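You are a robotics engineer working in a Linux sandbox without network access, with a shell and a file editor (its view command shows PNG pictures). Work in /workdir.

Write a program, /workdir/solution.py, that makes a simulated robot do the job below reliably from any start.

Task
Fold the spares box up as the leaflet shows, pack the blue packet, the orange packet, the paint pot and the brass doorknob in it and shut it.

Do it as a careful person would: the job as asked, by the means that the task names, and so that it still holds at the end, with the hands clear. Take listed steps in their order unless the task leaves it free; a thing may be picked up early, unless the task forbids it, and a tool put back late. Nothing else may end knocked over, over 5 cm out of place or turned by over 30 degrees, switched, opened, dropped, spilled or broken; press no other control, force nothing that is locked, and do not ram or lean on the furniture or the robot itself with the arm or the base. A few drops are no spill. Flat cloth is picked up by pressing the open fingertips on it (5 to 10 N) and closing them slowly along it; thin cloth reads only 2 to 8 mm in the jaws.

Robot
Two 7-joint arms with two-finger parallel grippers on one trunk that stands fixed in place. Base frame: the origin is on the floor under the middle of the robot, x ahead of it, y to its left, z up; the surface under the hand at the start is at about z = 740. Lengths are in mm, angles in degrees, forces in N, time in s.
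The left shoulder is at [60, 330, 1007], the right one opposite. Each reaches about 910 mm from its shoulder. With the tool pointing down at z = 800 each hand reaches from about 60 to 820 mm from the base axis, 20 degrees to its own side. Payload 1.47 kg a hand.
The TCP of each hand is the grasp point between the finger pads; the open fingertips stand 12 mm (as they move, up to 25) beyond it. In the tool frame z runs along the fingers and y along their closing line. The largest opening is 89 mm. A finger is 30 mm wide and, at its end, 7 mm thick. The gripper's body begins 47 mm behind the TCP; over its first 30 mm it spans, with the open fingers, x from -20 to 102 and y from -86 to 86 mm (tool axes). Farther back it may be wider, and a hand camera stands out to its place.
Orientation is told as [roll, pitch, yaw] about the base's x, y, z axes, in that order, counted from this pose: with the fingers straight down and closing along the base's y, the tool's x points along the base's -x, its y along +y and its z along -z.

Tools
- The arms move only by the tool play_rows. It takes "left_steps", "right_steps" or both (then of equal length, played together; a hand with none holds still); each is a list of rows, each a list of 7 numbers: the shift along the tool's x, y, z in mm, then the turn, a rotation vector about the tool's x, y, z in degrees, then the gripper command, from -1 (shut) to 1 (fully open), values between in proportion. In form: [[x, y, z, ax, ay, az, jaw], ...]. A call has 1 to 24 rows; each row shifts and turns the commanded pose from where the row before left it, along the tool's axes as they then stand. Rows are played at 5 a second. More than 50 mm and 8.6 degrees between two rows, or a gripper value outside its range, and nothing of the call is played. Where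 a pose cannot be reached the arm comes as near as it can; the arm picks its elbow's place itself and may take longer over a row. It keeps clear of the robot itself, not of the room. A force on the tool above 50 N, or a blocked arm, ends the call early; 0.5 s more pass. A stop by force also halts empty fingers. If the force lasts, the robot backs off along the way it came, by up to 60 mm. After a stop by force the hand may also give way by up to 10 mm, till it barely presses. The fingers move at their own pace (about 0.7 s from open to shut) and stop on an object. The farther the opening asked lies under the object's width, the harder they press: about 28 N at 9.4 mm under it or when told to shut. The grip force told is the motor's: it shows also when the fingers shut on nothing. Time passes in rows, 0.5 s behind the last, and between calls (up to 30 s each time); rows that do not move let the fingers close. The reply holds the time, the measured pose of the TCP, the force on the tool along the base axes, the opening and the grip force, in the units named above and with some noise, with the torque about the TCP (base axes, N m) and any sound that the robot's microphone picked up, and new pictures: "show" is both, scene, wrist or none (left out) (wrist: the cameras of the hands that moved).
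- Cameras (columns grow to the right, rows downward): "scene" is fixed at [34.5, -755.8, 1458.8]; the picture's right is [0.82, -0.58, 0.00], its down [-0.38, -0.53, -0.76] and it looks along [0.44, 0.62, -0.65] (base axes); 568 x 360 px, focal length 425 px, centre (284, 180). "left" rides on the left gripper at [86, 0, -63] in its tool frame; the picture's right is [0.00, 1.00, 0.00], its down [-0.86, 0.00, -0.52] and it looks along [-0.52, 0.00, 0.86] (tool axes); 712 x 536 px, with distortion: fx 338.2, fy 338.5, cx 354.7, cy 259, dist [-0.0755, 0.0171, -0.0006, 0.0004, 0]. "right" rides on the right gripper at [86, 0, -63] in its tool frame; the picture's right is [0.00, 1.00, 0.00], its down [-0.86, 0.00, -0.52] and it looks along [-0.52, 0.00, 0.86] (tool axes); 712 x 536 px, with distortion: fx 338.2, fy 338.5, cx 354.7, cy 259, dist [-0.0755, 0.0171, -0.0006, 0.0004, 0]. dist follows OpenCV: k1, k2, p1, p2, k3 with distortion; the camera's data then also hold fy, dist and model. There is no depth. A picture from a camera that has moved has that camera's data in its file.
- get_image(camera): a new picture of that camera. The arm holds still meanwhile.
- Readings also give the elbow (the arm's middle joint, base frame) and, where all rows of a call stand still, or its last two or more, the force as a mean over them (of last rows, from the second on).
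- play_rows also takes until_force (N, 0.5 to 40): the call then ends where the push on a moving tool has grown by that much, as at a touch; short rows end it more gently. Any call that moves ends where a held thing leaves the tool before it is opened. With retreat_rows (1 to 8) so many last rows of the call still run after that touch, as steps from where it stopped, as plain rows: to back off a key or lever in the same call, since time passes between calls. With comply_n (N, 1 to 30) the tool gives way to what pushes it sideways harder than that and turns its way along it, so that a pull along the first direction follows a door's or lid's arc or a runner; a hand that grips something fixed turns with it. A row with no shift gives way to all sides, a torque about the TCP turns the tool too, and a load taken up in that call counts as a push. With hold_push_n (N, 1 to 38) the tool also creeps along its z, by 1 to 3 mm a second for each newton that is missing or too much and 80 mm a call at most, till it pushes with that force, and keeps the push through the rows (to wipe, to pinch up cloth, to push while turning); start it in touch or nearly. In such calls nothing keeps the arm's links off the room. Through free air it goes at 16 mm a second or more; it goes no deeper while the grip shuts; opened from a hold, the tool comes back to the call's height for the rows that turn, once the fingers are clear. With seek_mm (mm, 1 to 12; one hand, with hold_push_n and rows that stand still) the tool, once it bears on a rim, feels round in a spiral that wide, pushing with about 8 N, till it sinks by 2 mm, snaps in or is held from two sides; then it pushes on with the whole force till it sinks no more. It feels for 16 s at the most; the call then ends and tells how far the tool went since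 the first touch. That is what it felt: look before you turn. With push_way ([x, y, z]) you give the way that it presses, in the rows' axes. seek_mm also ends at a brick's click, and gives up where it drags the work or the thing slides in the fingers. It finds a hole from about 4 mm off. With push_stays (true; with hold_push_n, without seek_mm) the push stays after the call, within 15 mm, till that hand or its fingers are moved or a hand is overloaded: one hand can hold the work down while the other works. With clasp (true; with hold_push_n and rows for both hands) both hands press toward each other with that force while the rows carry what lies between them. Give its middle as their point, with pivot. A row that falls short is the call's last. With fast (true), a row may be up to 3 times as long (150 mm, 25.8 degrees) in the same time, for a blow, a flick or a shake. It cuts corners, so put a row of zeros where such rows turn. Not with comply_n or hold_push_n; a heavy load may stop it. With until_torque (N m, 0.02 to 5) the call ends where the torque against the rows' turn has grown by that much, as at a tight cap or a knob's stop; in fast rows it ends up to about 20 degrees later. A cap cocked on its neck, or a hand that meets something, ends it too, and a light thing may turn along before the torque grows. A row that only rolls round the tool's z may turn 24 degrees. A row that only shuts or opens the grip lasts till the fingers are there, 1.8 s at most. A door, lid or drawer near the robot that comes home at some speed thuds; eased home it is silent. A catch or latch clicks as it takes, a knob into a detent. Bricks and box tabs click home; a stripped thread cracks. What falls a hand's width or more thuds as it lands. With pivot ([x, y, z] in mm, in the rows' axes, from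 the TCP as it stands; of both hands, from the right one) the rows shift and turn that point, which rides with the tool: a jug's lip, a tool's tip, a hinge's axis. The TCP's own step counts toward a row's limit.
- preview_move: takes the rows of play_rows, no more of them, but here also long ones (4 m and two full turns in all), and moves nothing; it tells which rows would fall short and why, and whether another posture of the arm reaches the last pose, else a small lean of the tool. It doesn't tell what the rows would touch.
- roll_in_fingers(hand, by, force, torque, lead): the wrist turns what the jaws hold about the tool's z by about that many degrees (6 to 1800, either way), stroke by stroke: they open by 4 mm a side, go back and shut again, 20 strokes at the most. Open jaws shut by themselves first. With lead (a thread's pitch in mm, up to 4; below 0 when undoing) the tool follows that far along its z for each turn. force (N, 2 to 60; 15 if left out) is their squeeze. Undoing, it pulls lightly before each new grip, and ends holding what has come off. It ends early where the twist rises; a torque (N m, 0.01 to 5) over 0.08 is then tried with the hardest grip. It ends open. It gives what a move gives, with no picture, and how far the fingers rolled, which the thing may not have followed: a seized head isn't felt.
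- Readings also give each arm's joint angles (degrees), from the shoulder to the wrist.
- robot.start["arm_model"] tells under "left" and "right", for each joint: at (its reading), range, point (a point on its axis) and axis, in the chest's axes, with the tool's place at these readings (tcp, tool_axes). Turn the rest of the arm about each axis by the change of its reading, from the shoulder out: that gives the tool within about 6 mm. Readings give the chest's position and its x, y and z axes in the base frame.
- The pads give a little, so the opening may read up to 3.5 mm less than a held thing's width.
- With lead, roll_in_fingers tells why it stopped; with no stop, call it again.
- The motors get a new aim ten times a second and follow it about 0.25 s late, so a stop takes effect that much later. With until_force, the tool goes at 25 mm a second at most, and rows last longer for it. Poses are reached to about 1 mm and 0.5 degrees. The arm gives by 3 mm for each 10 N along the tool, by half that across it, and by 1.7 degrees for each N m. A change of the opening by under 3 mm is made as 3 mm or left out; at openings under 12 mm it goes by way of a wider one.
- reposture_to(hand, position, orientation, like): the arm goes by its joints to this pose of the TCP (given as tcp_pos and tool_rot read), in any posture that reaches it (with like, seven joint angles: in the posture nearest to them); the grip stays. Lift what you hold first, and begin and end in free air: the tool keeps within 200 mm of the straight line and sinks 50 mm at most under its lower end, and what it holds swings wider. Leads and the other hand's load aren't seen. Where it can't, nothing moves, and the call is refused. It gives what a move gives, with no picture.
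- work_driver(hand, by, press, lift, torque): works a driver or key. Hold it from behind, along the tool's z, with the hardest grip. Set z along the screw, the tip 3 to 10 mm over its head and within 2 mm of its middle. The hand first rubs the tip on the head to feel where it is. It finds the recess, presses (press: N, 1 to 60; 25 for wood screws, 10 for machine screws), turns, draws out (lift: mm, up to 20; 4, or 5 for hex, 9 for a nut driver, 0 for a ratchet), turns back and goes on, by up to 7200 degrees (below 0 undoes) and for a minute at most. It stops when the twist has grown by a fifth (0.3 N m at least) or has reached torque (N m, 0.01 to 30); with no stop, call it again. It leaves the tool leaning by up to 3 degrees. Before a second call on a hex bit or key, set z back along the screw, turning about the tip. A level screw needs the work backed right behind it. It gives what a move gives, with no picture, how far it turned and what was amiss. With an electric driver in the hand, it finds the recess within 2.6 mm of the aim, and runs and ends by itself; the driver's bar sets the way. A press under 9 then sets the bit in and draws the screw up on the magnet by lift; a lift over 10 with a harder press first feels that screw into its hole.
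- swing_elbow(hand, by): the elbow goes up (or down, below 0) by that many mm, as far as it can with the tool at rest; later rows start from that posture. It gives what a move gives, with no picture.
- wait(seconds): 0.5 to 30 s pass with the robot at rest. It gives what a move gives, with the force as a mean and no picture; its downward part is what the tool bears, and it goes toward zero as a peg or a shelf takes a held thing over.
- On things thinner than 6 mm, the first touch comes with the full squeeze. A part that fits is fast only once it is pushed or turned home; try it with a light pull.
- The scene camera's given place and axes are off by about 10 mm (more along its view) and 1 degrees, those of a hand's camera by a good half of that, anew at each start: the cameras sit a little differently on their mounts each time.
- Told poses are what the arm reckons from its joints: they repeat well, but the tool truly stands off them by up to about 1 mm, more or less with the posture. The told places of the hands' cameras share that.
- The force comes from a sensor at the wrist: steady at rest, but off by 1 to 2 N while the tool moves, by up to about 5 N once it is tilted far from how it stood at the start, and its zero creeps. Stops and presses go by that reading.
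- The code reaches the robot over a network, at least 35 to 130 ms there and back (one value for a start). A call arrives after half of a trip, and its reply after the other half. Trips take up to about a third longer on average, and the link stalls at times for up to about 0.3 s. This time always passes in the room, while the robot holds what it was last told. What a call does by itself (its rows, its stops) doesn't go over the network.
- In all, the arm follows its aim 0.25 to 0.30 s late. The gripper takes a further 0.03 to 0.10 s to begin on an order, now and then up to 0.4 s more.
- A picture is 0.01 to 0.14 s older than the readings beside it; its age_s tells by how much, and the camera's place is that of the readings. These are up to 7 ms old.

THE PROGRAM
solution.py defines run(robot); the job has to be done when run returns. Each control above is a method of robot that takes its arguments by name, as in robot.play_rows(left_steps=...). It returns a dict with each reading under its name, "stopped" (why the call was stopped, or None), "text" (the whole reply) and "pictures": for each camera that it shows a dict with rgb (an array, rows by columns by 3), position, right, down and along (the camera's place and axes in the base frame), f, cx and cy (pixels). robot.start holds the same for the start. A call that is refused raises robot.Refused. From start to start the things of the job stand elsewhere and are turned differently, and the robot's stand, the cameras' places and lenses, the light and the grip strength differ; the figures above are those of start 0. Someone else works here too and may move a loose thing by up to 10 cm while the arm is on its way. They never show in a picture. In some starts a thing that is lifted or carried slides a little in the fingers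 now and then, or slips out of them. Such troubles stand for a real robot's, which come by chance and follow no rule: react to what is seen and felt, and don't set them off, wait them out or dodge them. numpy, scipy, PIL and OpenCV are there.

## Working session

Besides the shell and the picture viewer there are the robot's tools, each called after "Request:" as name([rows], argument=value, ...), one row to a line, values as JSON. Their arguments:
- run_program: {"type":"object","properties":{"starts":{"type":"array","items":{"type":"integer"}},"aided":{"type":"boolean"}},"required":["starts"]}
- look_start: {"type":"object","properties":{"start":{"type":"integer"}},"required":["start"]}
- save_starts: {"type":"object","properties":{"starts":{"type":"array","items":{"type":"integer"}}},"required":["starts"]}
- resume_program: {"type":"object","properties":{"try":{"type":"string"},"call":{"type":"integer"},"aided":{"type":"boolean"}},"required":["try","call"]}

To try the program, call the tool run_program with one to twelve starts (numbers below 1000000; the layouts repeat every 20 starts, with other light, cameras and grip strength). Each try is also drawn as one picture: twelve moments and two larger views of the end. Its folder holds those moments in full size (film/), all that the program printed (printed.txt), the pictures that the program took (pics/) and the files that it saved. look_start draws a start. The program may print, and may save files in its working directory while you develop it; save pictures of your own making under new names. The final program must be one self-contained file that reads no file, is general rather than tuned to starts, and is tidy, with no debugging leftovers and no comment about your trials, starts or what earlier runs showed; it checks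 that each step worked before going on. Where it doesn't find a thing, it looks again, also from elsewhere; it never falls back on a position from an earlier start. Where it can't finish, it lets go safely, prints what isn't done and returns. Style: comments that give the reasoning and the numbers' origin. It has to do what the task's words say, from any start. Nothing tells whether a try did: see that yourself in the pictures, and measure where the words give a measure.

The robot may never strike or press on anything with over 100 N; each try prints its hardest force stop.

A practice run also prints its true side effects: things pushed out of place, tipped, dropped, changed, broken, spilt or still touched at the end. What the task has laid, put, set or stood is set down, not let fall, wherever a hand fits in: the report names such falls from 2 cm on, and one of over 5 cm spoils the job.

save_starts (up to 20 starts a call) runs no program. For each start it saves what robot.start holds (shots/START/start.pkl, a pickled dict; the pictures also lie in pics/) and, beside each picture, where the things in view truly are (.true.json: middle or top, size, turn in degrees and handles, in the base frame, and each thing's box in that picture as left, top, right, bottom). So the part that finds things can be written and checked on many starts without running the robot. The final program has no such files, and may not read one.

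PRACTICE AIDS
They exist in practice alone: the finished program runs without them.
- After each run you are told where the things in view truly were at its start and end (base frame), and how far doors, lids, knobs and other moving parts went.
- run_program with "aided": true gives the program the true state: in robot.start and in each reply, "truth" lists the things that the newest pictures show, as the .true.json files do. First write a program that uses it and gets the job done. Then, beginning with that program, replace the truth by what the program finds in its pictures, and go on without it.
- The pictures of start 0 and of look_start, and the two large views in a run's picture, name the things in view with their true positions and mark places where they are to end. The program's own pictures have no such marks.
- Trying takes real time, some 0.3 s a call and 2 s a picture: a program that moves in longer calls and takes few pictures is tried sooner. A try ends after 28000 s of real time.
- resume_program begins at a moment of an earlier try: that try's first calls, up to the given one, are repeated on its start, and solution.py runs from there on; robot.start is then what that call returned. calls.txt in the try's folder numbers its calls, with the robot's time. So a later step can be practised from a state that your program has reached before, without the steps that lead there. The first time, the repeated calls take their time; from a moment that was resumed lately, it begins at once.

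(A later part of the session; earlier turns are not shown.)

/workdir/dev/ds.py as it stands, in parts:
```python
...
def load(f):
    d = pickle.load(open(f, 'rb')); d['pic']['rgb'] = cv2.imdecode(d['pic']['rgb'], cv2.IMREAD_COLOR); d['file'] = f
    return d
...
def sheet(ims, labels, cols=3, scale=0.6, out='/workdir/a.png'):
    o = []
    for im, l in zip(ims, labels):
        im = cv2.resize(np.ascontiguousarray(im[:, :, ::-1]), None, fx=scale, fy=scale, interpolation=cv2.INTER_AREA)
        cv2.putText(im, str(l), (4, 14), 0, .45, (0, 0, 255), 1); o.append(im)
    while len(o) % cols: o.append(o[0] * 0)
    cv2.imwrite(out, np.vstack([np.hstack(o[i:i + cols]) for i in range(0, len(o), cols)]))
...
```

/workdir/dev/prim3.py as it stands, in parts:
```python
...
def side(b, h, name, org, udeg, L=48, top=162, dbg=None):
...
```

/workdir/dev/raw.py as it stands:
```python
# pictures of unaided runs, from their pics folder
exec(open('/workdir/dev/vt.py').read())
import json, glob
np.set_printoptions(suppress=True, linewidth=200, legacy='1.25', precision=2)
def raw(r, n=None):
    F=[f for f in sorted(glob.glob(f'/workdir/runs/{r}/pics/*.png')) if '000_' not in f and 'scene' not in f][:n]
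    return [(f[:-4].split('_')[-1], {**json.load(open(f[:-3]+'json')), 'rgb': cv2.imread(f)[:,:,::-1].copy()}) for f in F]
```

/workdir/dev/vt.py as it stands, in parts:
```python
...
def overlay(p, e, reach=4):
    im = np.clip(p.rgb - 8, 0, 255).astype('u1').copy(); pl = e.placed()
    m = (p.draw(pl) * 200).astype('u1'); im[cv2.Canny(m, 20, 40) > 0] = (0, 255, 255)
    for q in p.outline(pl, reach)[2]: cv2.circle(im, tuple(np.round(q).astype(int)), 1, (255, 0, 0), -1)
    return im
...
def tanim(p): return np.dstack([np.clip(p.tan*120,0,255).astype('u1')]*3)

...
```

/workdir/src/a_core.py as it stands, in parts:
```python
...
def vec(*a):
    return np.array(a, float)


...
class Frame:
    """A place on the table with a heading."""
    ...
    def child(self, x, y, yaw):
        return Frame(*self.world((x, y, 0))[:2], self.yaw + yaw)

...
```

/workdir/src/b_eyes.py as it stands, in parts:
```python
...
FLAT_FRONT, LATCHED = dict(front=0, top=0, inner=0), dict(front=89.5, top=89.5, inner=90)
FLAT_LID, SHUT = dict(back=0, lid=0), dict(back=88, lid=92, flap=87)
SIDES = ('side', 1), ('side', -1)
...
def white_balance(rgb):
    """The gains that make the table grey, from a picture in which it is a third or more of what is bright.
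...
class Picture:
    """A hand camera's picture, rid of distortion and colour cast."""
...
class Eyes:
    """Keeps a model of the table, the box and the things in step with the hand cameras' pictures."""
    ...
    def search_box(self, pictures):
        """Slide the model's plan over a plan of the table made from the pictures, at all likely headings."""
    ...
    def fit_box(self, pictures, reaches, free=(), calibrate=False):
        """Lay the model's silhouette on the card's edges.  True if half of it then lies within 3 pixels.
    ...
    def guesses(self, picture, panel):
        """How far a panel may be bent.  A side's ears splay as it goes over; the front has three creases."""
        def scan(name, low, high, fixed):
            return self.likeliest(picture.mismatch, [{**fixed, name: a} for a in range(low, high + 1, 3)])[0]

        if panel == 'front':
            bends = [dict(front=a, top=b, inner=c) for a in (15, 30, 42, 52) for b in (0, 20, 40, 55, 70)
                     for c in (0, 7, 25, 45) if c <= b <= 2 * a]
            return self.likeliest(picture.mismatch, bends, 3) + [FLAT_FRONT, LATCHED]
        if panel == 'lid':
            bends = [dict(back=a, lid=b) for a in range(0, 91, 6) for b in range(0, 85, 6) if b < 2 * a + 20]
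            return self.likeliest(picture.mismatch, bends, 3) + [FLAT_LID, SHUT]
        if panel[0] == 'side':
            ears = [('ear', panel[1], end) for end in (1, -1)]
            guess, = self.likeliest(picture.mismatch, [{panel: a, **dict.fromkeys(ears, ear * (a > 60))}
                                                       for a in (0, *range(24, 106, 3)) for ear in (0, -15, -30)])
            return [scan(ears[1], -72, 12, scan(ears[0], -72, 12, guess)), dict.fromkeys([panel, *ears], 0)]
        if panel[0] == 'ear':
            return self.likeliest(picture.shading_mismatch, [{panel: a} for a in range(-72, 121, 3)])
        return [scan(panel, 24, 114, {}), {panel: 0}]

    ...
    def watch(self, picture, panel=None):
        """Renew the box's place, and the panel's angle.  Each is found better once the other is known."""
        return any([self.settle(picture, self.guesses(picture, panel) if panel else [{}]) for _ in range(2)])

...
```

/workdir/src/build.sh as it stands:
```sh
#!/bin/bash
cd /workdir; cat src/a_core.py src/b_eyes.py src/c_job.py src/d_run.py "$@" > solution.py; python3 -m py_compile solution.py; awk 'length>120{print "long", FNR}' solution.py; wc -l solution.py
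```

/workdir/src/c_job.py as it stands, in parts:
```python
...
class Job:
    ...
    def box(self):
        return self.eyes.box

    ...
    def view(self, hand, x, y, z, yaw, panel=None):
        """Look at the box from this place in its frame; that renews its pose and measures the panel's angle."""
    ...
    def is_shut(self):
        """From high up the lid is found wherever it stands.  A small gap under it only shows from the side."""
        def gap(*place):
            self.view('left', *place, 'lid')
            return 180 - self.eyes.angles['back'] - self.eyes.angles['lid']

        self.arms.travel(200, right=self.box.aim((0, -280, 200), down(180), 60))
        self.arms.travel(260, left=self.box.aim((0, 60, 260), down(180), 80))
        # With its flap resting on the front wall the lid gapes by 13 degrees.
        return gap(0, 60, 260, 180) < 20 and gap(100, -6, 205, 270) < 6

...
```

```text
truly, parts that move: spares box right side turns from 90 (shut) to 0 (open) degrees: 0 at the start, 0 to 157.9 on the way, 89.7 at the end; spares box right back ear turns from 90 (shut) to 0 (open) degrees: 0 at the start, -68.7 to 156.6 on the way, 89.4 at the end; spares box right front ear turns from 90 (shut) to 0 (open) degrees: -0 at the start, -68.8 to 159.3 on the way, 89.6 at the end; spares box back wall turns from 90 (shut) to 0 (open) degrees: -0 at the start, -0.1 to 90.5 on the way, 87.4 at the end; spares box front wall turns from 90 (shut) to 0 (open) degrees: -0 at the start, -0 to 90.6 on the way, 89.4 at the end; spares box wall top turns from 90 (shut) to 0 (open) degrees: -0 at the start, -0 to 98.6 on the way, 91.1 at the end; spares box right lid wing turns from 90 (shut) to 0 (open) degrees: 0 at the start, 0 to 170.2 on the way, 98.3 at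 the end; spares box inner wall turns from 90 (shut) to 0 (open) degrees: 0 at the start, 0 to 109.2 on the way, 88 at the end
The box is folded, packed and shut.

start 10362: the program ran to its end; ended at 788 s after 413 calls; force stops 0; side effects: none; picture: runs/076_start10362/film.png
truly, at the start (base frame, mm): spares box middle [411.0, 221.0, 741.0], turned 12.0 degrees; blue packet middle [433.0, -122.0, 751.0], turned -156.0 degrees; spares box inside top [411.0, 223.0, 743.0], turned 12.0 degrees; orange packet middle [338.0, -241.0, 752.0], turned 81.0 degrees; paint pot middle [261.0, -43.0, 758.0], turned 67.0 degrees; brass doorknob middle [339.0, -100.0, 755.0], turned -16.0 degrees; spares box back wall middle [388.0, 334.0, 741.0], turned to -0.0 degrees (shut 90.0, open 0.0); spares box left side middle [303.0, 198.0, 741.0], turned to 0.0 degrees (shut 90.0, open 0.0); spares box right side middle [520.0, 244.0, 741.0], turned to 0.0 degrees (shut 90.0, open 0.0); spares box left back ear middle [280.0, 311.0, 741.0], turned to 0.0 degrees (shut 90.0, open 0.0); spares box front wall middle [435.0, 108.0, 741.0], turned to -0.0 degrees (shut 90.0, open 0.0); spares box right back ear middle [496.0, 356.0, 741.0], turned to 0.0 degrees (shut 90.0, open 0.0); spares box wall top middle [440.0, 81.0, 741.0], turned to -0.0 degrees (shut 90.0, open 0.0); spares box left front ear middle [327.0, 83.0, 741.0], turned to -0.0 degrees (shut 90.0, open 0.0); spares box right front ear middle [543.0, 129.0, 741.0], turned to -0.0 degrees (shut 90.0, open 0.0); spares box inner wall middle [446.0, 54.0, 741.0], turned to 0.0 degrees (shut 90.0, open 0.0)
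truly, at the end (base frame, mm): spares box middle [374.0, -78.0, 741.0], turned -2.0 degrees; spares box inside top [374.0, -77.0, 743.0], turned -2.0 degrees; spares box right lid wing middle [454.0, -77.0, 771.0], turned to 97.6 degrees (shut 90.0, open 0.0); spares box right side middle [461.0, -81.0, 766.0], turned to 90.1 degrees (shut 90.0, open 0.0); spares box lid middle [375.0, -71.0, 789.0], turned to 92.8 degrees (shut 90.0, open 0.0); spares box wall top middle [371.0, -167.0, 789.0], turned to 93.9 degrees (shut 90.0, open 0.0); spares box right front ear middle [428.0, -169.0, 765.0], turned to 89.6 degrees (shut 90.0, open 0.0); spares box right back ear middle [437.0, 8.0, 765.0], turned to 89.4 degrees (shut 90.0, open 0.0); spares box lid flap middle [372.0, -159.0, 769.0], turned to 86.8 degrees (shut 90.0, open 0.0); spares box inner wall middle [371.0, -163.0, 765.0], turned to 85.3 degrees (shut 90.0, open 0.0); spares box front wall middle [371.0, -170.0, 766.0], turned to 89.4 degrees (shut 90.0, open 0.0); spares box back wall middle [377.0, 14.0, 766.0], turned to 87.4 degrees (shut 90.0, open 0.0); spares box left lid wing middle [295.0, -72.0, 771.0], turned to 96.4 degrees (shut 90.0, open 0.0); spares box left side middle [288.0, -75.0, 766.0], turned to 90.3 degrees (shut 90.0, open 0.0); blue work shorts middle [862.0, -150.0, 743.0], its own corners (two of the hem, then the upper outer ends) [[1100.0, -467.0, 747.0], [1100.0, 167.0, 747.0], [620.0, 48.0, 747.0], [621.0, -345.0, 751.0]], the middle of its top edge [620.0, -150.0, 742.0], 100% lying open
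truly, parts that move: spares box back wall turns from 90 (shut) to 0 (open) degrees: -0 at the start, -0.1 to 90.5 on the way, 87.4 at the end; spares box left side turns from 90 (shut) to 0 (open) degrees: 0 at the start, 0 to 159.1 on the way, 90.3 at the end; spares box right side turns from 90 (shut) to 0 (open) degrees: 0 at the start, 0 to 158.3 on the way, 90.1 at the end; spares box left back ear turns from 90 (shut) to 0 (open) degrees: 0 at the start, -72.7 to 156.7 on the way, 89.4 at the end; spares box front wall turns from 90 (shut) to 0 (open) degrees: -0 at the start, -0 to 90.6 on the way, 89.4 at the end; spares box right back ear turns from 90 (shut) to 0 (open) degrees: 0 at the start, -70.2 to 155.5 on the way, 89.4 at the end; spares box wall top turns from 90 (shut) to 0 (open) degrees: -0 at the start, -0 to 98.4 on the way, 93.9 at the end; spares box left front ear turns from 90 (shut) to 0 (open) degrees: -0 at the start, -72.7 to 157.7 on the way, 89.6 at the end
The box is folded, packed and shut.

start 10483: the program ran to its end; ended at 764 s after 401 calls; force stops 0; side effects: none; picture: runs/076_start10483/film.png
truly, at the start (base frame, mm): spares box middle [484.0, -136.0, 741.0], turned 27.0 degrees; blue packet middle [485.0, -519.0, 751.0], turned -165.0 degrees; spares box inside top [483.0, -135.0, 743.0], turned 27.0 degrees; orange packet middle [407.0, -416.0, 752.0], turned 46.0 degrees; paint pot middle [573.0, -592.0, 758.0], turned 27.0 degrees; brass doorknob middle [521.0, -420.0, 755.0], turned 72.0 degrees; spares box back wall middle [431.0, -33.0, 741.0], turned to -0.0 degrees (shut 90.0, open 0.0); spares box right back ear middle [530.0, 16.0, 741.0], turned to 0.0 degrees (shut 90.0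, open 0.0); spares box left back ear middle [333.0, -84.0, 741.0], turned to 0.0 degrees (shut 90.0, open 0.0); spares box right side middle [582.0, -86.0, 741.0], turned to 0.0 degrees (shut 90.0, open 0.0); spares box left side middle [385.0, -187.0, 741.0], turned to 0.0 degrees (shut 90.0, open 0.0); spares box lid middle [381.0, 65.0, 741.0], turned to -0.0 degrees (shut 90.0, open 0.0); spares box left front ear middle [439.0, -291.0, 741.0], turned to -0.0 degrees (shut 90.0, open 0.0); spares box front wall middle [536.0, -240.0, 741.0], turned to -0.0 degrees (shut 90.0, open 0.0); spares box right lid wing middle [469.0, 114.0, 741.0], turned to 0.0 degrees (shut 90.0, open 0.0); spares box left lid wing middle [290.0, 22.0, 741.0], turned to 0.0 degrees (shut 90.0, open 0.0)
truly, at the end (base frame, mm): spares box middle [456.0, -12.0, 741.0], turned 0.0 degrees; spares box inside top [456.0, -10.0, 743.0], turned 0.0 degrees; spares box right lid wing middle [535.0, -8.0, 771.0], turned to 98.3 degrees (shut 90.0, open 0.0); spares box right side middle [542.0, -12.0, 766.0], turned to 90.3 degrees (shut 90.0, open 0.0); spares box lid middle [456.0, -5.0, 790.0], turned to 92.4 degrees (shut 90.0, open 0.0); spares box wall top middle [456.0, -100.0, 790.0], turned to 89.5 degrees (shut 90.0, open 0.0); spares box right front ear middle [513.0, -100.0, 765.0], turned to 89.6 degrees (shut 90.0, open 0.0); spares box right back ear middle [516.0, 77.0, 765.0], turned to 89.4 degrees (shut 90.0, open 0.0); spares box lid flap middle [456.0, -92.0, 771.0], turned to 87.2 degrees (shut 90.0, open 0.0); spares box inner wall middle [456.0, -96.0, 766.0], turned to 89.7 degrees (shut 90.0, open 0.0); spares box front wall middle [456.0, -103.0, 766.0], turned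 to 89.4 degrees (shut 90.0, open 0.0); spares box back wall middle [456.0, 81.0, 766.0], turned to 87.4 degrees (shut 90.0, open 0.0); spares box left lid wing middle [376.0, -8.0, 771.0], turned to 97.5 degrees (shut 90.0, open 0.0); spares box left side middle [370.0, -11.0, 766.0], turned to 90.4 degrees (shut 90.0, open 0.0); spares box leaflet middle [793.0, 81.0, 873.0], turned -90.0 degrees
truly, parts that move: spares box back wall turns from 90 (shut) to 0 (open) degrees: -0 at the start, -0.1 to 90.5 on the way, 87.4 at the end; spares box right back ear turns from 90 (shut) to 0 (open) degrees: 0 at the start, -71 to 156.5 on the way, 89.4 at the end; spares box left back ear turns from 90 (shut) to 0 (open) degrees: 0 at the start, -73.4 to 156.5 on the way, 89.4 at the end; spares box right side turns from 90 (shut) to 0 (open) degrees: 0 at the start, 0 to 158.6 on the way, 90.3 at the end; spares box left side turns from 90 (shut) to 0 (open) degrees: 0 at the start, -0.1 to 159.3 on the way, 90.4 at the end; spares box lid turns from 90 (shut) to 0 (open) degrees: -0 at the start, -0.1 to 92.4 on the way, 92.4 at the end; spares box left front ear turns from 90 (shut) to 0 (open) degrees: -0 at the start, -73.4 to 157.7 on the way, 89.6 at the end; spares box front wall turns from 90 (shut) to 0 (open) degrees: -0 at the start, -0 to 90.7 on the way, 89.4 at the end
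making room for the blank: the grip is empty
The box is folded, packed and shut.

start 10507: the program ran to its end; ended at 821 s after 445 calls; force stops 0; side effects: none; picture: runs/076_start10507/film.png
truly, at the start (base frame, mm): spares box middle [349.0, 213.0, 741.0], turned 10.0 degrees; blue packet middle [403.0, -170.0, 751.0], turned 3.0 degrees; spares box inside top [349.0, 215.0, 743.0], turned 10.0 degrees; orange packet middle [346.0, -52.0, 752.0], turned 12.0 degrees; paint pot middle [476.0, -149.0, 758.0], turned -80.0 degrees; brass doorknob middle [582.0, -33.0, 755.0], turned 61.0 degrees; spares box right side middle [458.0, 232.0, 741.0], turned to 0.0 degrees (shut 90.0, open 0.0); spares box right front ear middle [478.0, 117.0, 741.0], turned to -0.0 degrees (shut 90.0, open 0.0); spares box front wall middle [369.0, 99.0, 741.0], turned to -0.0 degrees (shut 90.0, open 0.0); spares box wall top middle [374.0, 72.0, 741.0], turned to -0.0 degrees (shut 90.0, open 0.0); spares box right back ear middle [438.0, 346.0, 741.0], turned to 0.0 degrees (shut 90.0, open 0.0); spares box back wall middle [329.0, 327.0, 741.0], turned to -0.0 degrees (shut 90.0, open 0.0); spares box inner wall middle [379.0, 46.0, 741.0], turned to 0.0 degrees (shut 90.0, open 0.0); spares box left side middle [240.0, 194.0, 741.0], turned to 0.0 degrees (shut 90.0, open 0.0); spares box left front ear middle [261.0, 78.0, 741.0], turned to -0.0 degrees (shut 90.0, open 0.0); spares box left back ear middle [220.0, 308.0, 741.0], turned to 0.0 degrees (shut 90.0, open 0.0)
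truly, at the end (base frame, mm): spares box middle [376.0, -76.0, 741.0], turned 0.0 degrees; spares box inside top [376.0, -74.0, 743.0], turned 0.0 degrees; spares box right lid wing middle [456.0, -71.0, 770.0], turned to 96.2 degrees (shut 90.0, open 0.0); spares box right side middle [463.0, -75.0, 766.0], turned to 89.9 degrees (shut 90.0, open 0.0); spares box lid middle [376.0, -69.0, 789.0], turned to 92.8 degrees (shut 90.0, open 0.0); spares box wall top middle [376.0, -164.0, 789.0], turned to 92.1 degrees (shut 90.0, open 0.0); spares box right front ear middle [434.0, -164.0, 766.0], turned to 89.6 degrees (shut 90.0, open 0.0); spares box right back ear middle [435.0, 13.0, 766.0], turned to 89.4 degrees (shut 90.0, open 0.0); spares box lid flap middle [376.0, -156.0, 769.0], turned to 86.8 degrees (shut 90.0, open 0.0); spares box inner wall middle [376.0, -160.0, 766.0], turned to 87.1 degrees (shut 90.0, open 0.0); spares box front wall middle [377.0, -167.0, 766.0], turned to 89.4 degrees (shut 90.0, open 0.0); spares box back wall middle [376.0, 17.0, 766.0], turned to 87.4 degrees (shut 90.0, open 0.0); spares box left lid wing middle [296.0, -72.0, 770.0], turned to 96.3 degrees (shut 90.0, open 0.0); spares box left side middle [290.0, -76.0, 766.0], turned to 90.8 degrees (shut 90.0, open 0.0); blue work shorts middle [862.0, -150.0, 743.0], its own corners (two of the hem, then the upper outer ends) [[1100.0, -467.0, 747.0], [1100.0, 167.0, 747.0], [620.0, 48.0, 747.0], [621.0, -345.0, 751.0]], the middle of its top edge [620.0, -150.0, 742.0], 100% lying open
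truly, parts that move: spares box right side turns from 90 (shut) to 0 (open) degrees: 0 at the start, 0 to 158 on the way, 89.9 at the end; spares box right front ear turns from 90 (shut) to 0 (open) degrees: -0 at the start, -69 to 158.7 on the way, 89.6 at the end; spares box front wall turns from 90 (shut) to 0 (open) degrees: -0 at the start, -0 to 90.6 on the way, 89.4 at the end; spares box wall top turns from 90 (shut) to 0 (open) degrees: -0 at the start, -0 to 98.5 on the way, 92.1 at the end; spares box right back ear turns from 90 (shut) to 0 (open) degrees: 0 at the start, -68.9 to 155.9 on the way, 89.4 at the end; spares box back wall turns from 90 (shut) to 0 (open) degrees: -0 at the start, -0.1 to 90.5 on the way, 87.4 at the end; spares box inner wall turns from 90 (shut) to 0 (open) degrees: 0 at the start, 0 to 109.3 on the way, 87.1 at the end; spares box left side turns from 90 (shut) to 0 (open) degrees: 0 at the start, 0 to 159.3 on the way, 90.8 at the end
making room for the blank: stopped in row 7 (right hand): the held thing left the tool; the commanded pose is now the measured one
The box is folded, packed and shut.

start 10629: the program ran to its end; ended at 1189 s after 609 calls; force stops 0; side effects: none; picture: runs/076_start10629/film.png
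truly, at the start (base frame, mm): spares box middle [382.0, 43.0, 741.0], turned 16.0 degrees; blue packet middle [366.0, -435.0, 751.0], turned 6.0 degrees; spares box inside top [382.0, 45.0, 743.0], turned 16.0 degrees; orange packet middle [473.0, -287.0, 752.0], turned -32.0 degrees; paint pot middle [401.0, -204.0, 758.0], turned -29.0 degrees; brass doorknob middle [350.0, -277.0, 755.0], turned -111.0 degrees; spares box right side middle [489.0, 74.0, 741.0], turned to 0.0 degrees (shut 90.0, open 0.0); spares box right front ear middle [521.0, -39.0, 741.0], turned to -0.0 degrees (shut 90.0, open 0.0); spares box front wall middle [414.0, -68.0, 741.0], turned to -0.0 degrees (shut 90.0, open 0.0); spares box wall top middle [422.0, -94.0, 741.0], turned to -0.0 degrees (shut 90.0, open 0.0); spares box inner wall middle [429.0, -120.0, 741.0], turned to 0.0 degrees (shut 90.0, open 0.0); spares box right back ear middle [456.0, 185.0, 741.0], turned to 0.0 degrees (shut 90.0, open 0.0); spares box back wall middle [350.0, 155.0, 741.0], turned to -0.0 degrees (shut 90.0, open 0.0); spares box left side middle [276.0, 13.0, 741.0], turned to 0.0 degrees (shut 90.0, open 0.0); spares box left front ear middle [309.0, -100.0, 741.0], turned to -0.0 degrees (shut 90.0, open 0.0); spares box leaflet middle [698.0, 191.0, 873.0], turned -92.0 degrees
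truly, at the end (base frame, mm): spares box middle [395.0, -78.0, 741.0], turned -3.0 degrees; spares box inside top [395.0, -77.0, 743.0], turned -3.0 degrees; spares box right lid wing middle [475.0, -78.0, 770.0], turned to 97.6 degrees (shut 90.0, open 0.0); spares box right side middle [482.0, -82.0, 766.0], turned to 90.2 degrees (shut 90.0, open 0.0); spares box lid middle [396.0, -71.0, 789.0], turned to 93.0 degrees (shut 90.0, open 0.0); spares box wall top middle [391.0, -167.0, 790.0], turned to 90.1 degrees (shut 90.0, open 0.0); spares box right front ear middle [449.0, -169.0, 765.0], turned to 89.6 degrees (shut 90.0, open 0.0); spares box right back ear middle [459.0, 7.0, 765.0], turned to 89.4 degrees (shut 90.0, open 0.0); spares box lid flap middle [392.0, -158.0, 769.0], turned to 86.7 degrees (shut 90.0, open 0.0); spares box inner wall middle [392.0, -163.0, 766.0], turned to 89.0 degrees (shut 90.0, open 0.0); spares box front wall middle [391.0, -170.0, 766.0], turned to 89.4 degrees (shut 90.0, open 0.0); spares box back wall middle [400.0, 14.0, 766.0], turned to 87.4 degrees (shut 90.0, open 0.0); spares box left lid wing middle [316.0, -71.0, 770.0], turned to 96.2 degrees (shut 90.0, open 0.0); spares box left side middle [309.0, -74.0, 766.0], turned to 91.1 degrees (shut 90.0, open 0.0); spares box leaflet middle [698.0, 191.0, 873.0], turned -92.0 degrees
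truly, parts that move: spares box right side turns from 90 (shut) to 0 (open) degrees: 0 at the start, 0 to 158.2 on the way, 90.2 at the end; spares box right front ear turns from 90 (shut) to 0 (open) degrees: -0 at the start, -69.8 to 156.2 on the way, 89.6 at the end; spares box front wall turns from 90 (shut) to 0 (open) degrees: -0 at the start, -0 to 90.6 on the way, 89.4 at the end; spares box wall top turns from 90 (shut) to 0 (open) degrees: -0 at the start, -0 to 98.6 on the way, 90.1 at the end; spares box inner wall turns from 90 (shut) to 0 (open) degrees: 0 at the start, 0 to 109.3 on the way, 89 at the end; spares box right back ear turns from 90 (shut) to 0 (open) degrees: 0 at the start, -69.8 to 158.6 on the way, 89.4 at the end; spares box back wall turns from 90 (shut) to 0 (open) degrees: -0 at the start, -0.1 to 90.5 on the way, 87.4 at the end; spares box left side turns from 90 (shut) to 0 (open) degrees: 0 at the start, 0 to 159.6 on the way, 91.1 at the end
Stopped while shutting the lid: it does not come right
Not done: shut the lid

start 10752: the program ran to its end; ended at 777 s after 406 calls; force stops 0; side effects: none; picture: runs/076_start10752/film.png
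truly, at the start (base frame, mm): spares box middle [400.0, 136.0, 741.0], turned 23.0 degrees; blue packet middle [466.0, -208.0, 751.0], turned 70.0 degrees; spares box inside top [400.0, 138.0, 743.0], turned 23.0 degrees; orange packet middle [262.0, -276.0, 752.0], turned 84.0 degrees; paint pot middle [533.0, -169.0, 758.0], turned -161.0 degrees; brass doorknob middle [366.0, -118.0, 755.0], turned -68.0 degrees; spares box right side middle [502.0, 179.0, 741.0], turned to 0.0 degrees (shut 90.0, open 0.0); spares box front wall middle [445.0, 29.0, 741.0], turned to -0.0 degrees (shut 90.0, open 0.0); spares box right front ear middle [548.0, 71.0, 741.0], turned to -0.0 degrees (shut 90.0, open 0.0); spares box wall top middle [455.0, 4.0, 741.0], turned to -0.0 degrees (shut 90.0, open 0.0); spares box inner wall middle [466.0, -21.0, 741.0], turned to 0.0 degrees (shut 90.0, open 0.0); spares box left side middle [298.0, 94.0, 741.0], turned to 0.0 degrees (shut 90.0, open 0.0); spares box back wall middle [356.0, 243.0, 741.0], turned to -0.0 degrees (shut 90.0, open 0.0); spares box left front ear middle [344.0, -15.0, 741.0], turned to -0.0 degrees (shut 90.0, open 0.0); spares box right back ear middle [458.0, 285.0, 741.0], turned to 0.0 degrees (shut 90.0, open 0.0); spares box left back ear middle [254.0, 200.0, 741.0], turned to 0.0 degrees (shut 90.0, open 0.0)
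truly, at the end (base frame, mm): spares box middle [373.0, -70.0, 741.0], turned 1.0 degrees; spares box inside top [373.0, -69.0, 743.0], turned 1.0 degrees; spares box right lid wing middle [452.0, -65.0, 772.0], turned to 97.5 degrees (shut 90.0, open 0.0); spares box right side middle [459.0, -69.0, 766.0], turned to 90.0 degrees (shut 90.0, open 0.0); spares box lid middle [372.0, -63.0, 790.0], turned to 92.2 degrees (shut 90.0, open 0.0); spares box wall top middle [374.0, -159.0, 789.0], turned to 93.8 degrees (shut 90.0, open 0.0); spares box right front ear middle [431.0, -158.0, 766.0], turned to 89.6 degrees (shut 90.0, open 0.0); spares box right back ear middle [431.0, 19.0, 765.0], turned to 89.4 degrees (shut 90.0, open 0.0); spares box lid flap middle [374.0, -151.0, 771.0], turned to 87.4 degrees (shut 90.0, open 0.0); spares box inner wall middle [374.0, -155.0, 765.0], turned to 85.3 degrees (shut 90.0, open 0.0); spares box front wall middle [374.0, -162.0, 766.0], turned to 89.4 degrees (shut 90.0, open 0.0); spares box back wall middle [371.0, 22.0, 766.0], turned to 87.4 degrees (shut 90.0, open 0.0); spares box left lid wing middle [292.0, -68.0, 772.0], turned to 94.3 degrees (shut 90.0, open 0.0); spares box left side middle [286.0, -72.0, 766.0], turned to 90.0 degrees (shut 90.0, open 0.0)
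truly, parts that move: spares box right side turns from 90 (shut) to 0 (open) degrees: 0 at the start, 0 to 157.8 on the way, 90 at the end; spares box front wall turns from 90 (shut) to 0 (open) degrees: -0 at the start, -0 to 90.5 on the way, 89.4 at the end; spares box right front ear turns from 90 (shut) to 0 (open) degrees: -0 at the start, -68.4 to 156.7 on the way, 89.6 at the end; spares box wall top turns from 90 (shut) to 0 (open) degrees: -0 at the start, -0.1 to 97.9 on the way, 93.8 at the end; spares box inner wall turns from 90 (shut) to 0 (open) degrees: 0 at the start, -0.1 to 109.5 on the way, 85.3 at the end; spares box left side turns from 90 (shut) to 0 (open) degrees: 0 at the start, 0 to 159 on the way, 90 at the end; spares box back wall turns from 90 (shut) to 0 (open) degrees: -0 at the start, -0.1 to 90.5 on the way, 87.4 at the end; spares box left front ear turns from 90 (shut) to 0 (open) degrees: -0 at the start, -72.6 to 158 on the way, 89.6 at the end
The box is folded, packed and shut.

start 10874: the program ran to its end; ended at 773 s after 414 calls; force stops 0; side effects: none; picture: runs/076_start10874/film.png
truly, at the start (base frame, mm): spares box middle [389.0, 170.0, 741.0], turned -8.0 degrees; blue packet middle [266.0, -100.0, 751.0], turned 7.0 degrees; spares box inside top [389.0, 171.0, 743.0], turned -8.0 degrees; orange packet middle [421.0, -226.0, 752.0], turned -11.0 degrees; paint pot middle [277.0, -198.0, 758.0], turned 9.0 degrees; brass doorknob middle [397.0, -78.0, 755.0], turned -39.0 degrees; spares box front wall middle [373.0, 55.0, 741.0], turned to -0.0 degrees (shut 90.0, open 0.0); spares box wall top middle [370.0, 28.0, 741.0], turned to -0.0 degrees (shut 90.0, open 0.0); spares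 box left side middle [279.0, 184.0, 741.0], turned to 0.0 degrees (shut 90.0, open 0.0); spares box inner wall middle [366.0, 1.0, 741.0], turned to 0.0 degrees (shut 90.0, open 0.0); spares box left front ear middle [264.0, 68.0, 741.0], turned to -0.0 degrees (shut 90.0, open 0.0); spares box right side middle [498.0, 155.0, 741.0], turned to 0.0 degrees (shut 90.0, open 0.0); spares box right front ear middle [483.0, 39.0, 741.0], turned to -0.0 degrees (shut 90.0, open 0.0); spares box back wall middle [404.0, 285.0, 741.0], turned to -0.0 degrees (shut 90.0, open 0.0); spares box left back ear middle [294.0, 299.0, 741.0], turned to 0.0 degrees (shut 90.0, open 0.0); spares box right back ear middle [513.0, 269.0, 741.0], turned to 0.0 degrees (shut 90.0, open 0.0)
truly, at the end (base frame, mm): spares box middle [380.0, -70.0, 741.0], turned 0.0 degrees; spares box inside top [380.0, -69.0, 743.0], turned 0.0 degrees; spares box right lid wing middle [460.0, -66.0, 771.0], turned to 97.2 degrees (shut 90.0, open 0.0); spares box right side middle [467.0, -70.0, 766.0], turned to 90.2 degrees (shut 90.0, open 0.0); spares box lid middle [380.0, -63.0, 790.0], turned to 92.5 degrees (shut 90.0, open 0.0); spares box wall top middle [380.0, -159.0, 790.0], turned to 89.3 degrees (shut 90.0, open 0.0); spares box right front ear middle [438.0, -159.0, 765.0], turned to 89.6 degrees (shut 90.0, open 0.0); spares box right back ear middle [439.0, 18.0, 765.0], turned to 89.4 degrees (shut 90.0, open 0.0); spares box lid flap middle [380.0, -151.0, 770.0], turned to 87.1 degrees (shut 90.0, open 0.0); spares box inner wall middle [380.0, -155.0, 766.0], turned to 89.9 degrees (shut 90.0, open 0.0); spares box front wall middle [380.0, -162.0, 766.0], turned to 89.4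 degrees (shut 90.0, open 0.0); spares box back wall middle [380.0, 22.0, 766.0], turned to 87.4 degrees (shut 90.0, open 0.0); spares box left lid wing middle [300.0, -67.0, 771.0], turned to 96.4 degrees (shut 90.0, open 0.0); spares box left side middle [294.0, -71.0, 766.0], turned to 90.1 degrees (shut 90.0, open 0.0); blue work shorts middle [862.0, -100.0, 743.0], its own corners (two of the hem, then the upper outer ends) [[1100.0, -417.0, 747.0], [1100.0, 217.0, 747.0], [620.0, 98.0, 747.0], [621.0, -295.0, 751.0]], the middle of its top edge [620.0, -100.0, 742.0], 100% lying open
truly, parts that move: spares box front wall turns from 90 (shut) to 0 (open) degrees: -0 at the start, -0 to 90.6 on the way, 89.4 at the end; spares box wall top turns from 90 (shut) to 0 (open) degrees: -0 at the start, -0 to 98.4 on the way, 89.3 at the end; spares box left side turns from 90 (shut) to 0 (open) degrees: 0 at the start, 0 to 158.9 on the way, 90.1 at the end; spares box inner wall turns from 90 (shut) to 0 (open) degrees: 0 at the start, 0 to 109.4 on the way, 89.9 at the end; spares box left front ear turns from 90 (shut) to 0 (open) degrees: -0 at the start, -72.2 to 157.4 on the way, 89.6 at the end; spares box right side turns from 90 (shut) to 0 (open) degrees: 0 at the start, 0 to 157.7 on the way, 90.2 at the end; spares box right front ear turns from 90 (shut) to 0 (open) degrees: -0 at the start, -68.1 to 157.5 on the way, 89.6 at the end; spares box back wall turns from 90 (shut) to 0 (open) degrees: -0 at the start, -0.1 to 90.5 on the way, 87.4 at the end
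The box is folded, packed and shut.

start 10997: the program ran to its end; ended at 751 s after 397 calls; force stops 0; side effects: none; picture: runs/076_start10997/film.png
truly, at the start (base frame, mm): spares box middle [375.0, 12.0, 741.0], turned 15.0 degrees; blue packet middle [580.0, -335.0, 751.0], turned 44.0 degrees; spares box inside top [375.0, 14.0, 743.0], turned 15.0 degrees; orange packet middle [617.0, -209.0, 752.0], turned -159.0 degrees; paint pot middle [370.0, -455.0, 758.0], turned -144.0 degrees; brass doorknob middle [425.0, -243.0, 755.0], turned 66.0 degrees; spares box right side middle [482.0, 40.0, 741.0], turned to 0.0 degrees (shut 90.0, open 0.0); spares box right front ear middle [512.0, -74.0, 741.0], turned to -0.0 degrees (shut 90.0, open 0.0); spares box front wall middle [404.0, -100.0, 741.0], turned to -0.0 degrees (shut 90.0, open 0.0); spares box wall top middle [411.0, -127.0, 741.0], turned to -0.0 degrees (shut 90.0, open 0.0); spares box inner wall middle [418.0, -153.0, 741.0], turned to 0.0 degrees (shut 90.0, open 0.0); spares box right back ear middle [453.0, 151.0, 741.0], turned to 0.0 degrees (shut 90.0, open 0.0); spares box back wall middle [346.0, 124.0, 741.0], turned to -0.0 degrees (shut 90.0, open 0.0); spares box left side middle [268.0, -16.0, 741.0], turned to 0.0 degrees (shut 90.0, open 0.0); spares box left front ear middle [298.0, -129.0, 741.0], turned to -0.0 degrees (shut 90.0, open 0.0); spares box left back ear middle [239.0, 96.0, 741.0], turned to 0.0 degrees (shut 90.0, open 0.0)
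truly, at the end (base frame, mm): spares box middle [393.0, -64.0, 741.0], turned -1.0 degrees; spares box inside top [393.0, -62.0, 743.0], turned -1.0 degrees; spares box right lid wing middle [472.0, -62.0, 771.0], turned to 96.8 degrees (shut 90.0, open 0.0); spares box right side middle [479.0, -66.0, 766.0], turned to 90.4 degrees (shut 90.0, open 0.0); spares box lid middle [393.0, -57.0, 790.0], turned to 92.4 degrees (shut 90.0, open 0.0); spares box wall top middle [390.0, -153.0, 789.0], turned to 91.3 degrees (shut 90.0, open 0.0); spares box right front ear middle [447.0, -154.0, 765.0], turned to 89.6 degrees (shut 90.0, open 0.0); spares box right back ear middle [454.0, 23.0, 765.0], turned to 89.4 degrees (shut 90.0, open 0.0); spares box lid flap middle [391.0, -144.0, 770.0], turned to 87.1 degrees (shut 90.0, open 0.0); spares box inner wall middle [390.0, -149.0, 766.0], turned to 87.8 degrees (shut 90.0, open 0.0); spares box front wall middle [390.0, -156.0, 766.0], turned to 89.4 degrees (shut 90.0, open 0.0); spares box back wall middle [395.0, 29.0, 766.0], turned to 87.4 degrees (shut 90.0, open 0.0); spares box left lid wing middle [312.0, -58.0, 771.0], turned to 95.0 degrees (shut 90.0, open 0.0); spares box left side middle [306.0, -62.0, 766.0], turned to 90.7 degrees (shut 90.0, open 0.0); spares box leaflet middle [718.0, 247.0, 873.0], turned -90.0 degrees
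truly, parts that move: spares box right side turns from 90 (shut) to 0 (open) degrees: 0 at the start, 0 to 158.3 on the way, 90.4 at the end; spares box right front ear turns from 90 (shut) to 0 (open) degrees: -0 at the start, -70.3 to 155.2 on the way, 89.6 at the end; spares box front wall turns from 90 (shut) to 0 (open) degrees: -0 at the start, -0 to 90.6 on the way, 89.4 at the end; spares box wall top turns from 90 (shut) to 0 (open) degrees: -0 at the start, -0 to 98.7 on the way, 91.3 at the end; spares box inner wall turns from 90 (shut) to 0 (open) degrees: 0 at the start, 0 to 109.2 on the way, 87.8 at the end; spares box right back ear turns from 90 (shut) to 0 (open) degrees: 0 at the start, -70.2 to 158.1 on the way, 89.4 at the end; spares box back wall turns from 90 (shut) to 0 (open) degrees: -0 at the start, -0.1 to 90.5 on the way, 87.4 at the end; spares box left side turns from 90 (shut) to 0 (open) degrees: 0 at the start, 0 to 158 on the way, 90.7 at the end
The box is folded, packed and shut.
```

```bash
cd /workdir; cmp solution.py dev/solution_v3.py && echo "solution = v3"; cat runs/076_start10629/printed.txt; cat dev/recal.py; python3 - <<'EOF'
exec(open('/workdir/dev/raw.py').read())
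R=raw('076_start10629'); print(len(R))
R=R[-21:-9]+R[-3:]
ds.sheet([d['rgb'][:330] for h,d in R],[f"{h} {np.round(d['position'])}" for h,d in R],5,.39)
EOF
```

```text
solution = v3
Stopped while shutting the lid: it does not come right
Not done: shut the lid
exec(open('/workdir/dev/vt.py').read())
np.set_printoptions(suppress=True, linewidth=200)
import os
if os.environ.get('OLD'): exec(open('/workdir/dev/b_eyes_v2.py').read())
for r in sys.argv[1:]:
    D=ds.run(r); e=Eyes(None); P=[pic(d,e) for d in D[:12]]
    e.search_box(P[:2]); e.fit_box(P[:2],(16,8)); ok=e.fit_box(P[2:12],(24,12,6,4),calibrate=True)
    out=[f"cal {ok} {err(e,D[2])} bias {[round(m[-1],1) for m in e.mounts.values()]}"]; es=[]
    for i,d in enumerate(D):
        if 'panel' not in d: continue
        if np.linalg.norm(err(e,d))>12 or abs(err(e,d)[2])>2: e.box=Frame(*(vec(*d['box'])+(4,-3,1.5)))
        p=pic(d,e); tag=d['panel']; ta=tangles(d)
        ok=e.watch(p,tag)
        names={'front':['front','top'],'lid':['back','lid']}.get(tag,[tag]) if tag else []
        c=p.cast(vec(356,150),0); tb=Frame(*d['box']); le=(e.box.world(tb.local(c))-c)[:2]; es.append(le)
        isbad=not ok or abs(le).max()>2 or any(abs(e.angles[n]-ta[n])>6 for n in names if ta[n]>=0 and n!='top')
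        if isbad: out.append(f"{i}{d['hand'][0]}{'' if ok else '!!'} {le[0]:.1f},{le[1]:.1f}"+''.join(f" {(n if isinstance(n,str) else n[0])[:2]} {e.angles[n]:.0f}/{ta[n]:.0f}" for n in names))
        if tag=='front' and e.angles['front']>76: e.angles.update(LATCHED|dict.fromkeys(SIDES,90))
    print(r,'rms',np.sqrt(np.mean(np.square(es),0)).round(2),' | '.join(out),flush=True)
88
```

View /workdir/a.png

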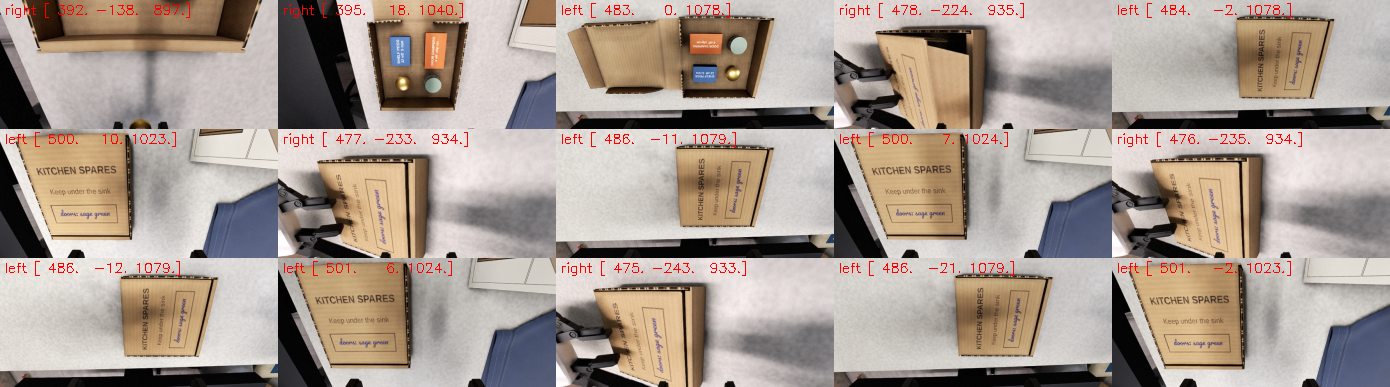

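```bash
cd /workdir; cat > dev/shutchk.py <<'EOF'
# replays the last two looks of unaided runs
exec(open('/workdir/dev/raw.py').read())
import os, pickle
def prep(r):
    R=raw(r); e=Eyes(None)
    for h,d in R[:2]: e.gains[h]=white_balance(d['rgb'][:305])
    mk=lambda hd: Picture(hd[1],e.mounts[hd[0]],e.gains[hd[0]])
    f=f'/tmp/cal_{r}.pkl'
    if os.path.exists(f):
        for h,m in pickle.load(open(f,'rb')).items(): e.mounts[h][:]=m
    else:
        P=[mk(x) for x in R[:12]]; e.search_box(P[:2]); e.fit_box(P[:2],(16,8)); assert e.fit_box(P[2:],(24,12,6,4),calibrate=True)
        pickle.dump(e.mounts,open(f,'wb'))
    e.angles.update(LATCHED|dict.fromkeys(SIDES,90)|{('ear',s,t):89 for s in (1,-1) for t in (1,-1)}|{('wing',s):98 for s in (1,-1)}|dict(flap=62))
    return e,R,mk
def box_from(d):
    yaw=np.degrees(np.arctan2(d['right'][1],d['right'][0]))+90
    p=vec(*d['position']); return Frame(*p[:2],yaw).child(-86,-60,0)
if __name__=='__main__':
  ims=[];L=[]
  for a in sys.argv[1:]:
    r,*k=a.split(':'); k=int(k[0]) if k else -2
    e,R,mk=prep(r); e.box=box_from(R[k][1]); out=r
    for i in (k,k+1):
        p=mk(R[i]); ok=e.watch(p,'lid'); A=e.angles
        out+=f" | {ok} back {A['back']:.1f} lid {A['lid']:.1f} flap {A['flap']:.0f} gap {180-A['back']-A['lid']:.1f} box {e.box.origin[:2]} {e.box.yaw:.1f}"
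        ims+=[overlay(p,e)[:330],tanim(p)[:330]];L+=[r[9:]]*2
    print(out,flush=True)
  if len(sys.argv)<4: ds.sheet(ims,L,2,.95)
EOF
python3 dev/shutchk.py 076_start10629
```

```text
076_start10629 | True back 87.7 lid 89.6 flap 87 gap 2.7 box [396.08 -78.28] -2.7 | True back 67.0 lid 0.0 flap 87 gap 113.0 box [396.39 -78.56] -2.9
```

View /workdir/a.png

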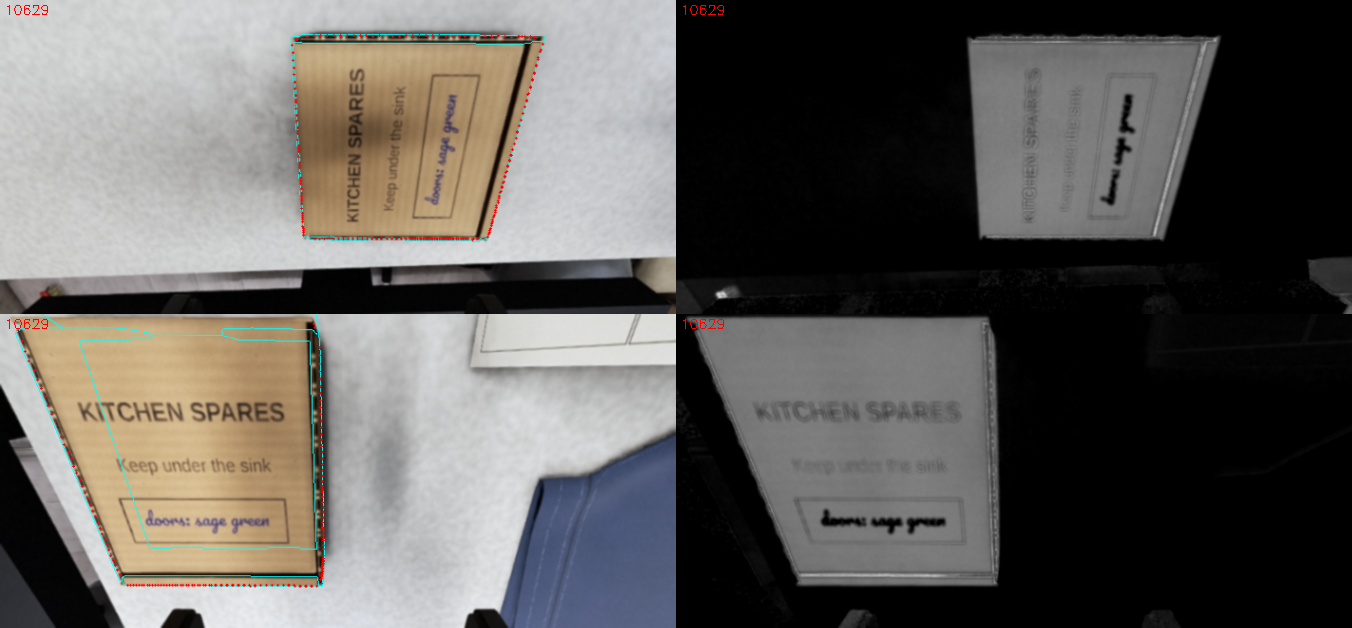

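```bash
cd /workdir; python3 - <<'EOF'
def sub(f,a,b):
    s=open(f).read(); assert s.count(a)==1,(f,a,s.count(a)); open(f,'w').write(s.replace(a,b))
sub('src/b_eyes.py','''        if panel[0] == 'side':
            ears =''','''        if panel == 'gap':
            return [{**SHUT, 'lid': b} for b in (92, 85, 78, 71)]
        if panel[0] == 'side':
            ears =''')
sub('src/c_job.py','''        """From high up the lid is found wherever it stands.  A small gap under it only shows from the side."""
        def gap(*place):
            self.view('left', *place, 'lid')
''','''        """From high up the lid is found wherever it stands.  A small gap under it only shows from the side.

        There an open lid would be out of view and look like a shut one, so only small gaps are considered."""
        def gap(*look):
            self.view('left', *look)
''')
sub('src/c_job.py','''gap(0, 60, 260, 180) < 20 and gap(100, -6, 205, 270) < 6''','''gap(0, 60, 260, 180, 'lid') < 20 and gap(100, -6, 205, 270, 'gap') < 6''')
sub('dev/shutchk.py',"ok=e.watch(p,'lid')","ok=e.watch(p,'lid' if i==k else 'gap')")
EOF
nproc; ls runs | grep -E '^0(69|70|72|75|76)_' | grep -v -e 070_start1076 -e 072_start2878 | xargs -P 4 -n 4 python3 dev/shutchk.py 2>&1 | sed 's/ box [^|]*//g' | sort
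python3 - <<'EOF'
import glob,pickle
for f in sorted(glob.glob('/workdir/runs/0[4-6]*/v*.pkl')):
    d=pickle.load(open(f,'rb'))
    if 'shut' in d['tag'] and d['hand']=='left':
        l=d['now'].get('lid',{}).get('now',0)
        if 50<l<91: print(f[14:],l,d['now'].get('back wall',{}).get('now'),d['pic']['position'],d['pic']['right'])
EOF
```

```text
2
069_start119 | True back 86.5 lid 91.5 flap 87 gap 2.0| True back 86.5 lid 92.2 flap 87 gap 1.3
070_start1197 | True back 85.6 lid 90.8 flap 87 gap 3.6| True back 85.7 lid 91.9 flap 87 gap 2.4
070_start200 | True back 85.4 lid 88.3 flap 62 gap 6.3| True back 86.2 lid 91.7 flap 87 gap 2.1
070_start321 | True back 84.6 lid 91.4 flap 87 gap 4.0| True back 90.5 lid 92.0 flap 87 gap -2.5
070_start442 | True back 86.8 lid 90.3 flap 87 gap 2.9| True back 87.4 lid 92.0 flap 87 gap 0.6
070_start563 | True back 86.1 lid 89.7 flap 87 gap 4.2| True back 86.9 lid 92.0 flap 87 gap 1.1
070_start687 | True back 87.3 lid 90.7 flap 87 gap 2.0| True back 86.7 lid 92.0 flap 87 gap 1.3
070_start709 | True back 90.1 lid 88.9 flap 87 gap 1.0| True back 89.0 lid 90.2 flap 87 gap 0.8
070_start832 | True back 88.1 lid 90.3 flap 87 gap 1.6| True back 87.3 lid 91.3 flap 87 gap 1.4
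070_start954 | True back 86.6 lid 91.2 flap 87 gap 2.2| True back 86.6 lid 91.7 flap 87 gap 1.7
072_start1076 | True back 86.2 lid 89.4 flap 87 gap 4.3| True back 86.6 lid 91.5 flap 87 gap 1.9
072_start2004 | True back 87.7 lid 90.4 flap 87 gap 1.9| True back 87.6 lid 92.0 flap 87 gap 0.4
072_start2125 | True back 85.5 lid 91.0 flap 87 gap 3.5| True back 86.2 lid 91.8 flap 87 gap 2.0
072_start2246 | True back 86.3 lid 90.7 flap 87 gap 3.0| True back 85.1 lid 92.8 flap 87 gap 2.1
072_start2368 | True back 85.5 lid 91.1 flap 87 gap 3.4| True back 85.7 lid 92.1 flap 87 gap 2.2
072_start2490 | True back 86.6 lid 91.2 flap 62 gap 2.1| True back 86.1 lid 92.2 flap 87 gap 1.7
072_start2511 | True back 86.3 lid 91.9 flap 87 gap 1.8| True back 87.2 lid 92.0 flap 87 gap 0.8
072_start2633 | True back 85.7 lid 91.8 flap 87 gap 2.5| True back 86.4 lid 92.1 flap 87 gap 1.4
072_start2755 | True back 86.4 lid 90.3 flap 87 gap 3.3| True back 87.6 lid 91.2 flap 87 gap 1.2
075_start2878 | True back 85.4 lid 91.6 flap 87 gap 3.1| True back 86.1 lid 91.9 flap 87 gap 2.0
075_start3016 | True back 86.1 lid 89.5 flap 87 gap 4.3| True back 86.8 lid 92.0 flap 87 gap 1.2
075_start3105 | True back 84.9 lid 91.4 flap 87 gap 3.7| True back 85.3 lid 92.4 flap 87 gap 2.3
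075_start3213 | True back 85.1 lid 91.4 flap 87 gap 3.5| True back 85.7 lid 91.9 flap 87 gap 2.5
076_start10018 | True back 86.6 lid 91.3 flap 87 gap 2.1| True back 86.5 lid 92.2 flap 87 gap 1.3
076_start10120 | True back 88.1 lid 88.5 flap 87 gap 3.4| True back 87.7 lid 92.0 flap 87 gap 0.3
076_start10241 | True back 87.1 lid 90.5 flap 87 gap 2.4| True back 87.3 lid 92.0 flap 87 gap 0.7
076_start10362 | True back 87.3 lid 90.8 flap 87 gap 1.9| True back 87.6 lid 92.0 flap 87 gap 0.4
076_start10483 | True back 87.0 lid 90.7 flap 87 gap 2.3| True back 86.9 lid 91.5 flap 87 gap 1.6
076_start10507 | True back 86.3 lid 90.9 flap 87 gap 2.8| True back 86.9 lid 92.0 flap 87 gap 1.1
076_start10629 | True back 87.7 lid 89.6 flap 87 gap 2.7| True back 92.7 lid 92.0 flap 87 gap -4.7
076_start10752 | True back 85.4 lid 90.8 flap 87 gap 3.8| True back 86.4 lid 91.3 flap 87 gap 2.3
076_start10874 | True back 86.9 lid 90.9 flap 87 gap 2.2| True back 87.2 lid 92.0 flap 87 gap 0.8
076_start10997 | True back 87.7 lid 90.4 flap 87 gap 1.9| True back 87.0 lid 91.3 flap 87 gap 1.7Traceback (most recent call last):
  File "<stdin>", line 4, in <module>
TypeError: argument of type 'int' is not iterable
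```

```bash
cd /workdir; sed -i "s/            return \[{\*\*SHUT, 'lid': b} for b in (92, 85, 78, 71)\]/            return [dict(lid=b) for b in (92, 85, 78, 71)]/" src/b_eyes.py; grep -n -A1 "panel == 'gap'" src/b_eyes.py
ls runs | grep -E '^0(69|70|72|75|76)_' | grep -v -e 070_start1076 -e 072_start2878 | xargs -P 2 -n 4 python3 dev/shutchk.py 2>&1 | awk -F'|' '{split($3,a," "); printf "%s:%s ", a[1], a[9]}'; echo
python3 - <<'EOF'
import glob,pickle
for f in sorted(glob.glob('/workdir/runs/0[4-6]*/v*.pkl')):
    d=pickle.load(open(f,'rb'))
    if 'shut' in str(d['tag']) and d['hand']=='left' and 'now' in d:
        l=d['now'].get('lid',{}).get('now',0)
        if 50<l<91: print(f[14:],l,d['now'].get('back wall',{}).get('now'),d['pic']['position'],d['pic']['right'])
EOF
```

```text
397:        if panel == 'gap':
398-            return [dict(lid=b) for b in (92, 85, 78, 71)]
True:1.2 True:1.4 True:1.6 True:2.4 True:1.4 True:2.0 True:0.7 True:2.3 True:-0.1 True:2.2 True:2.0 True:1.4 True:2.2 True:2.0 True:1.6 True:1.5 True:1.3 True:1.8 True:1.6 True:2.3 True:1.3 True:2.5 True:2.0 True:1.5 True:-0.1 True:1.4 True:0.9 True:1.3 True:1.4 True:2.4 True:1.0 True:1.1 True:0.3 
```

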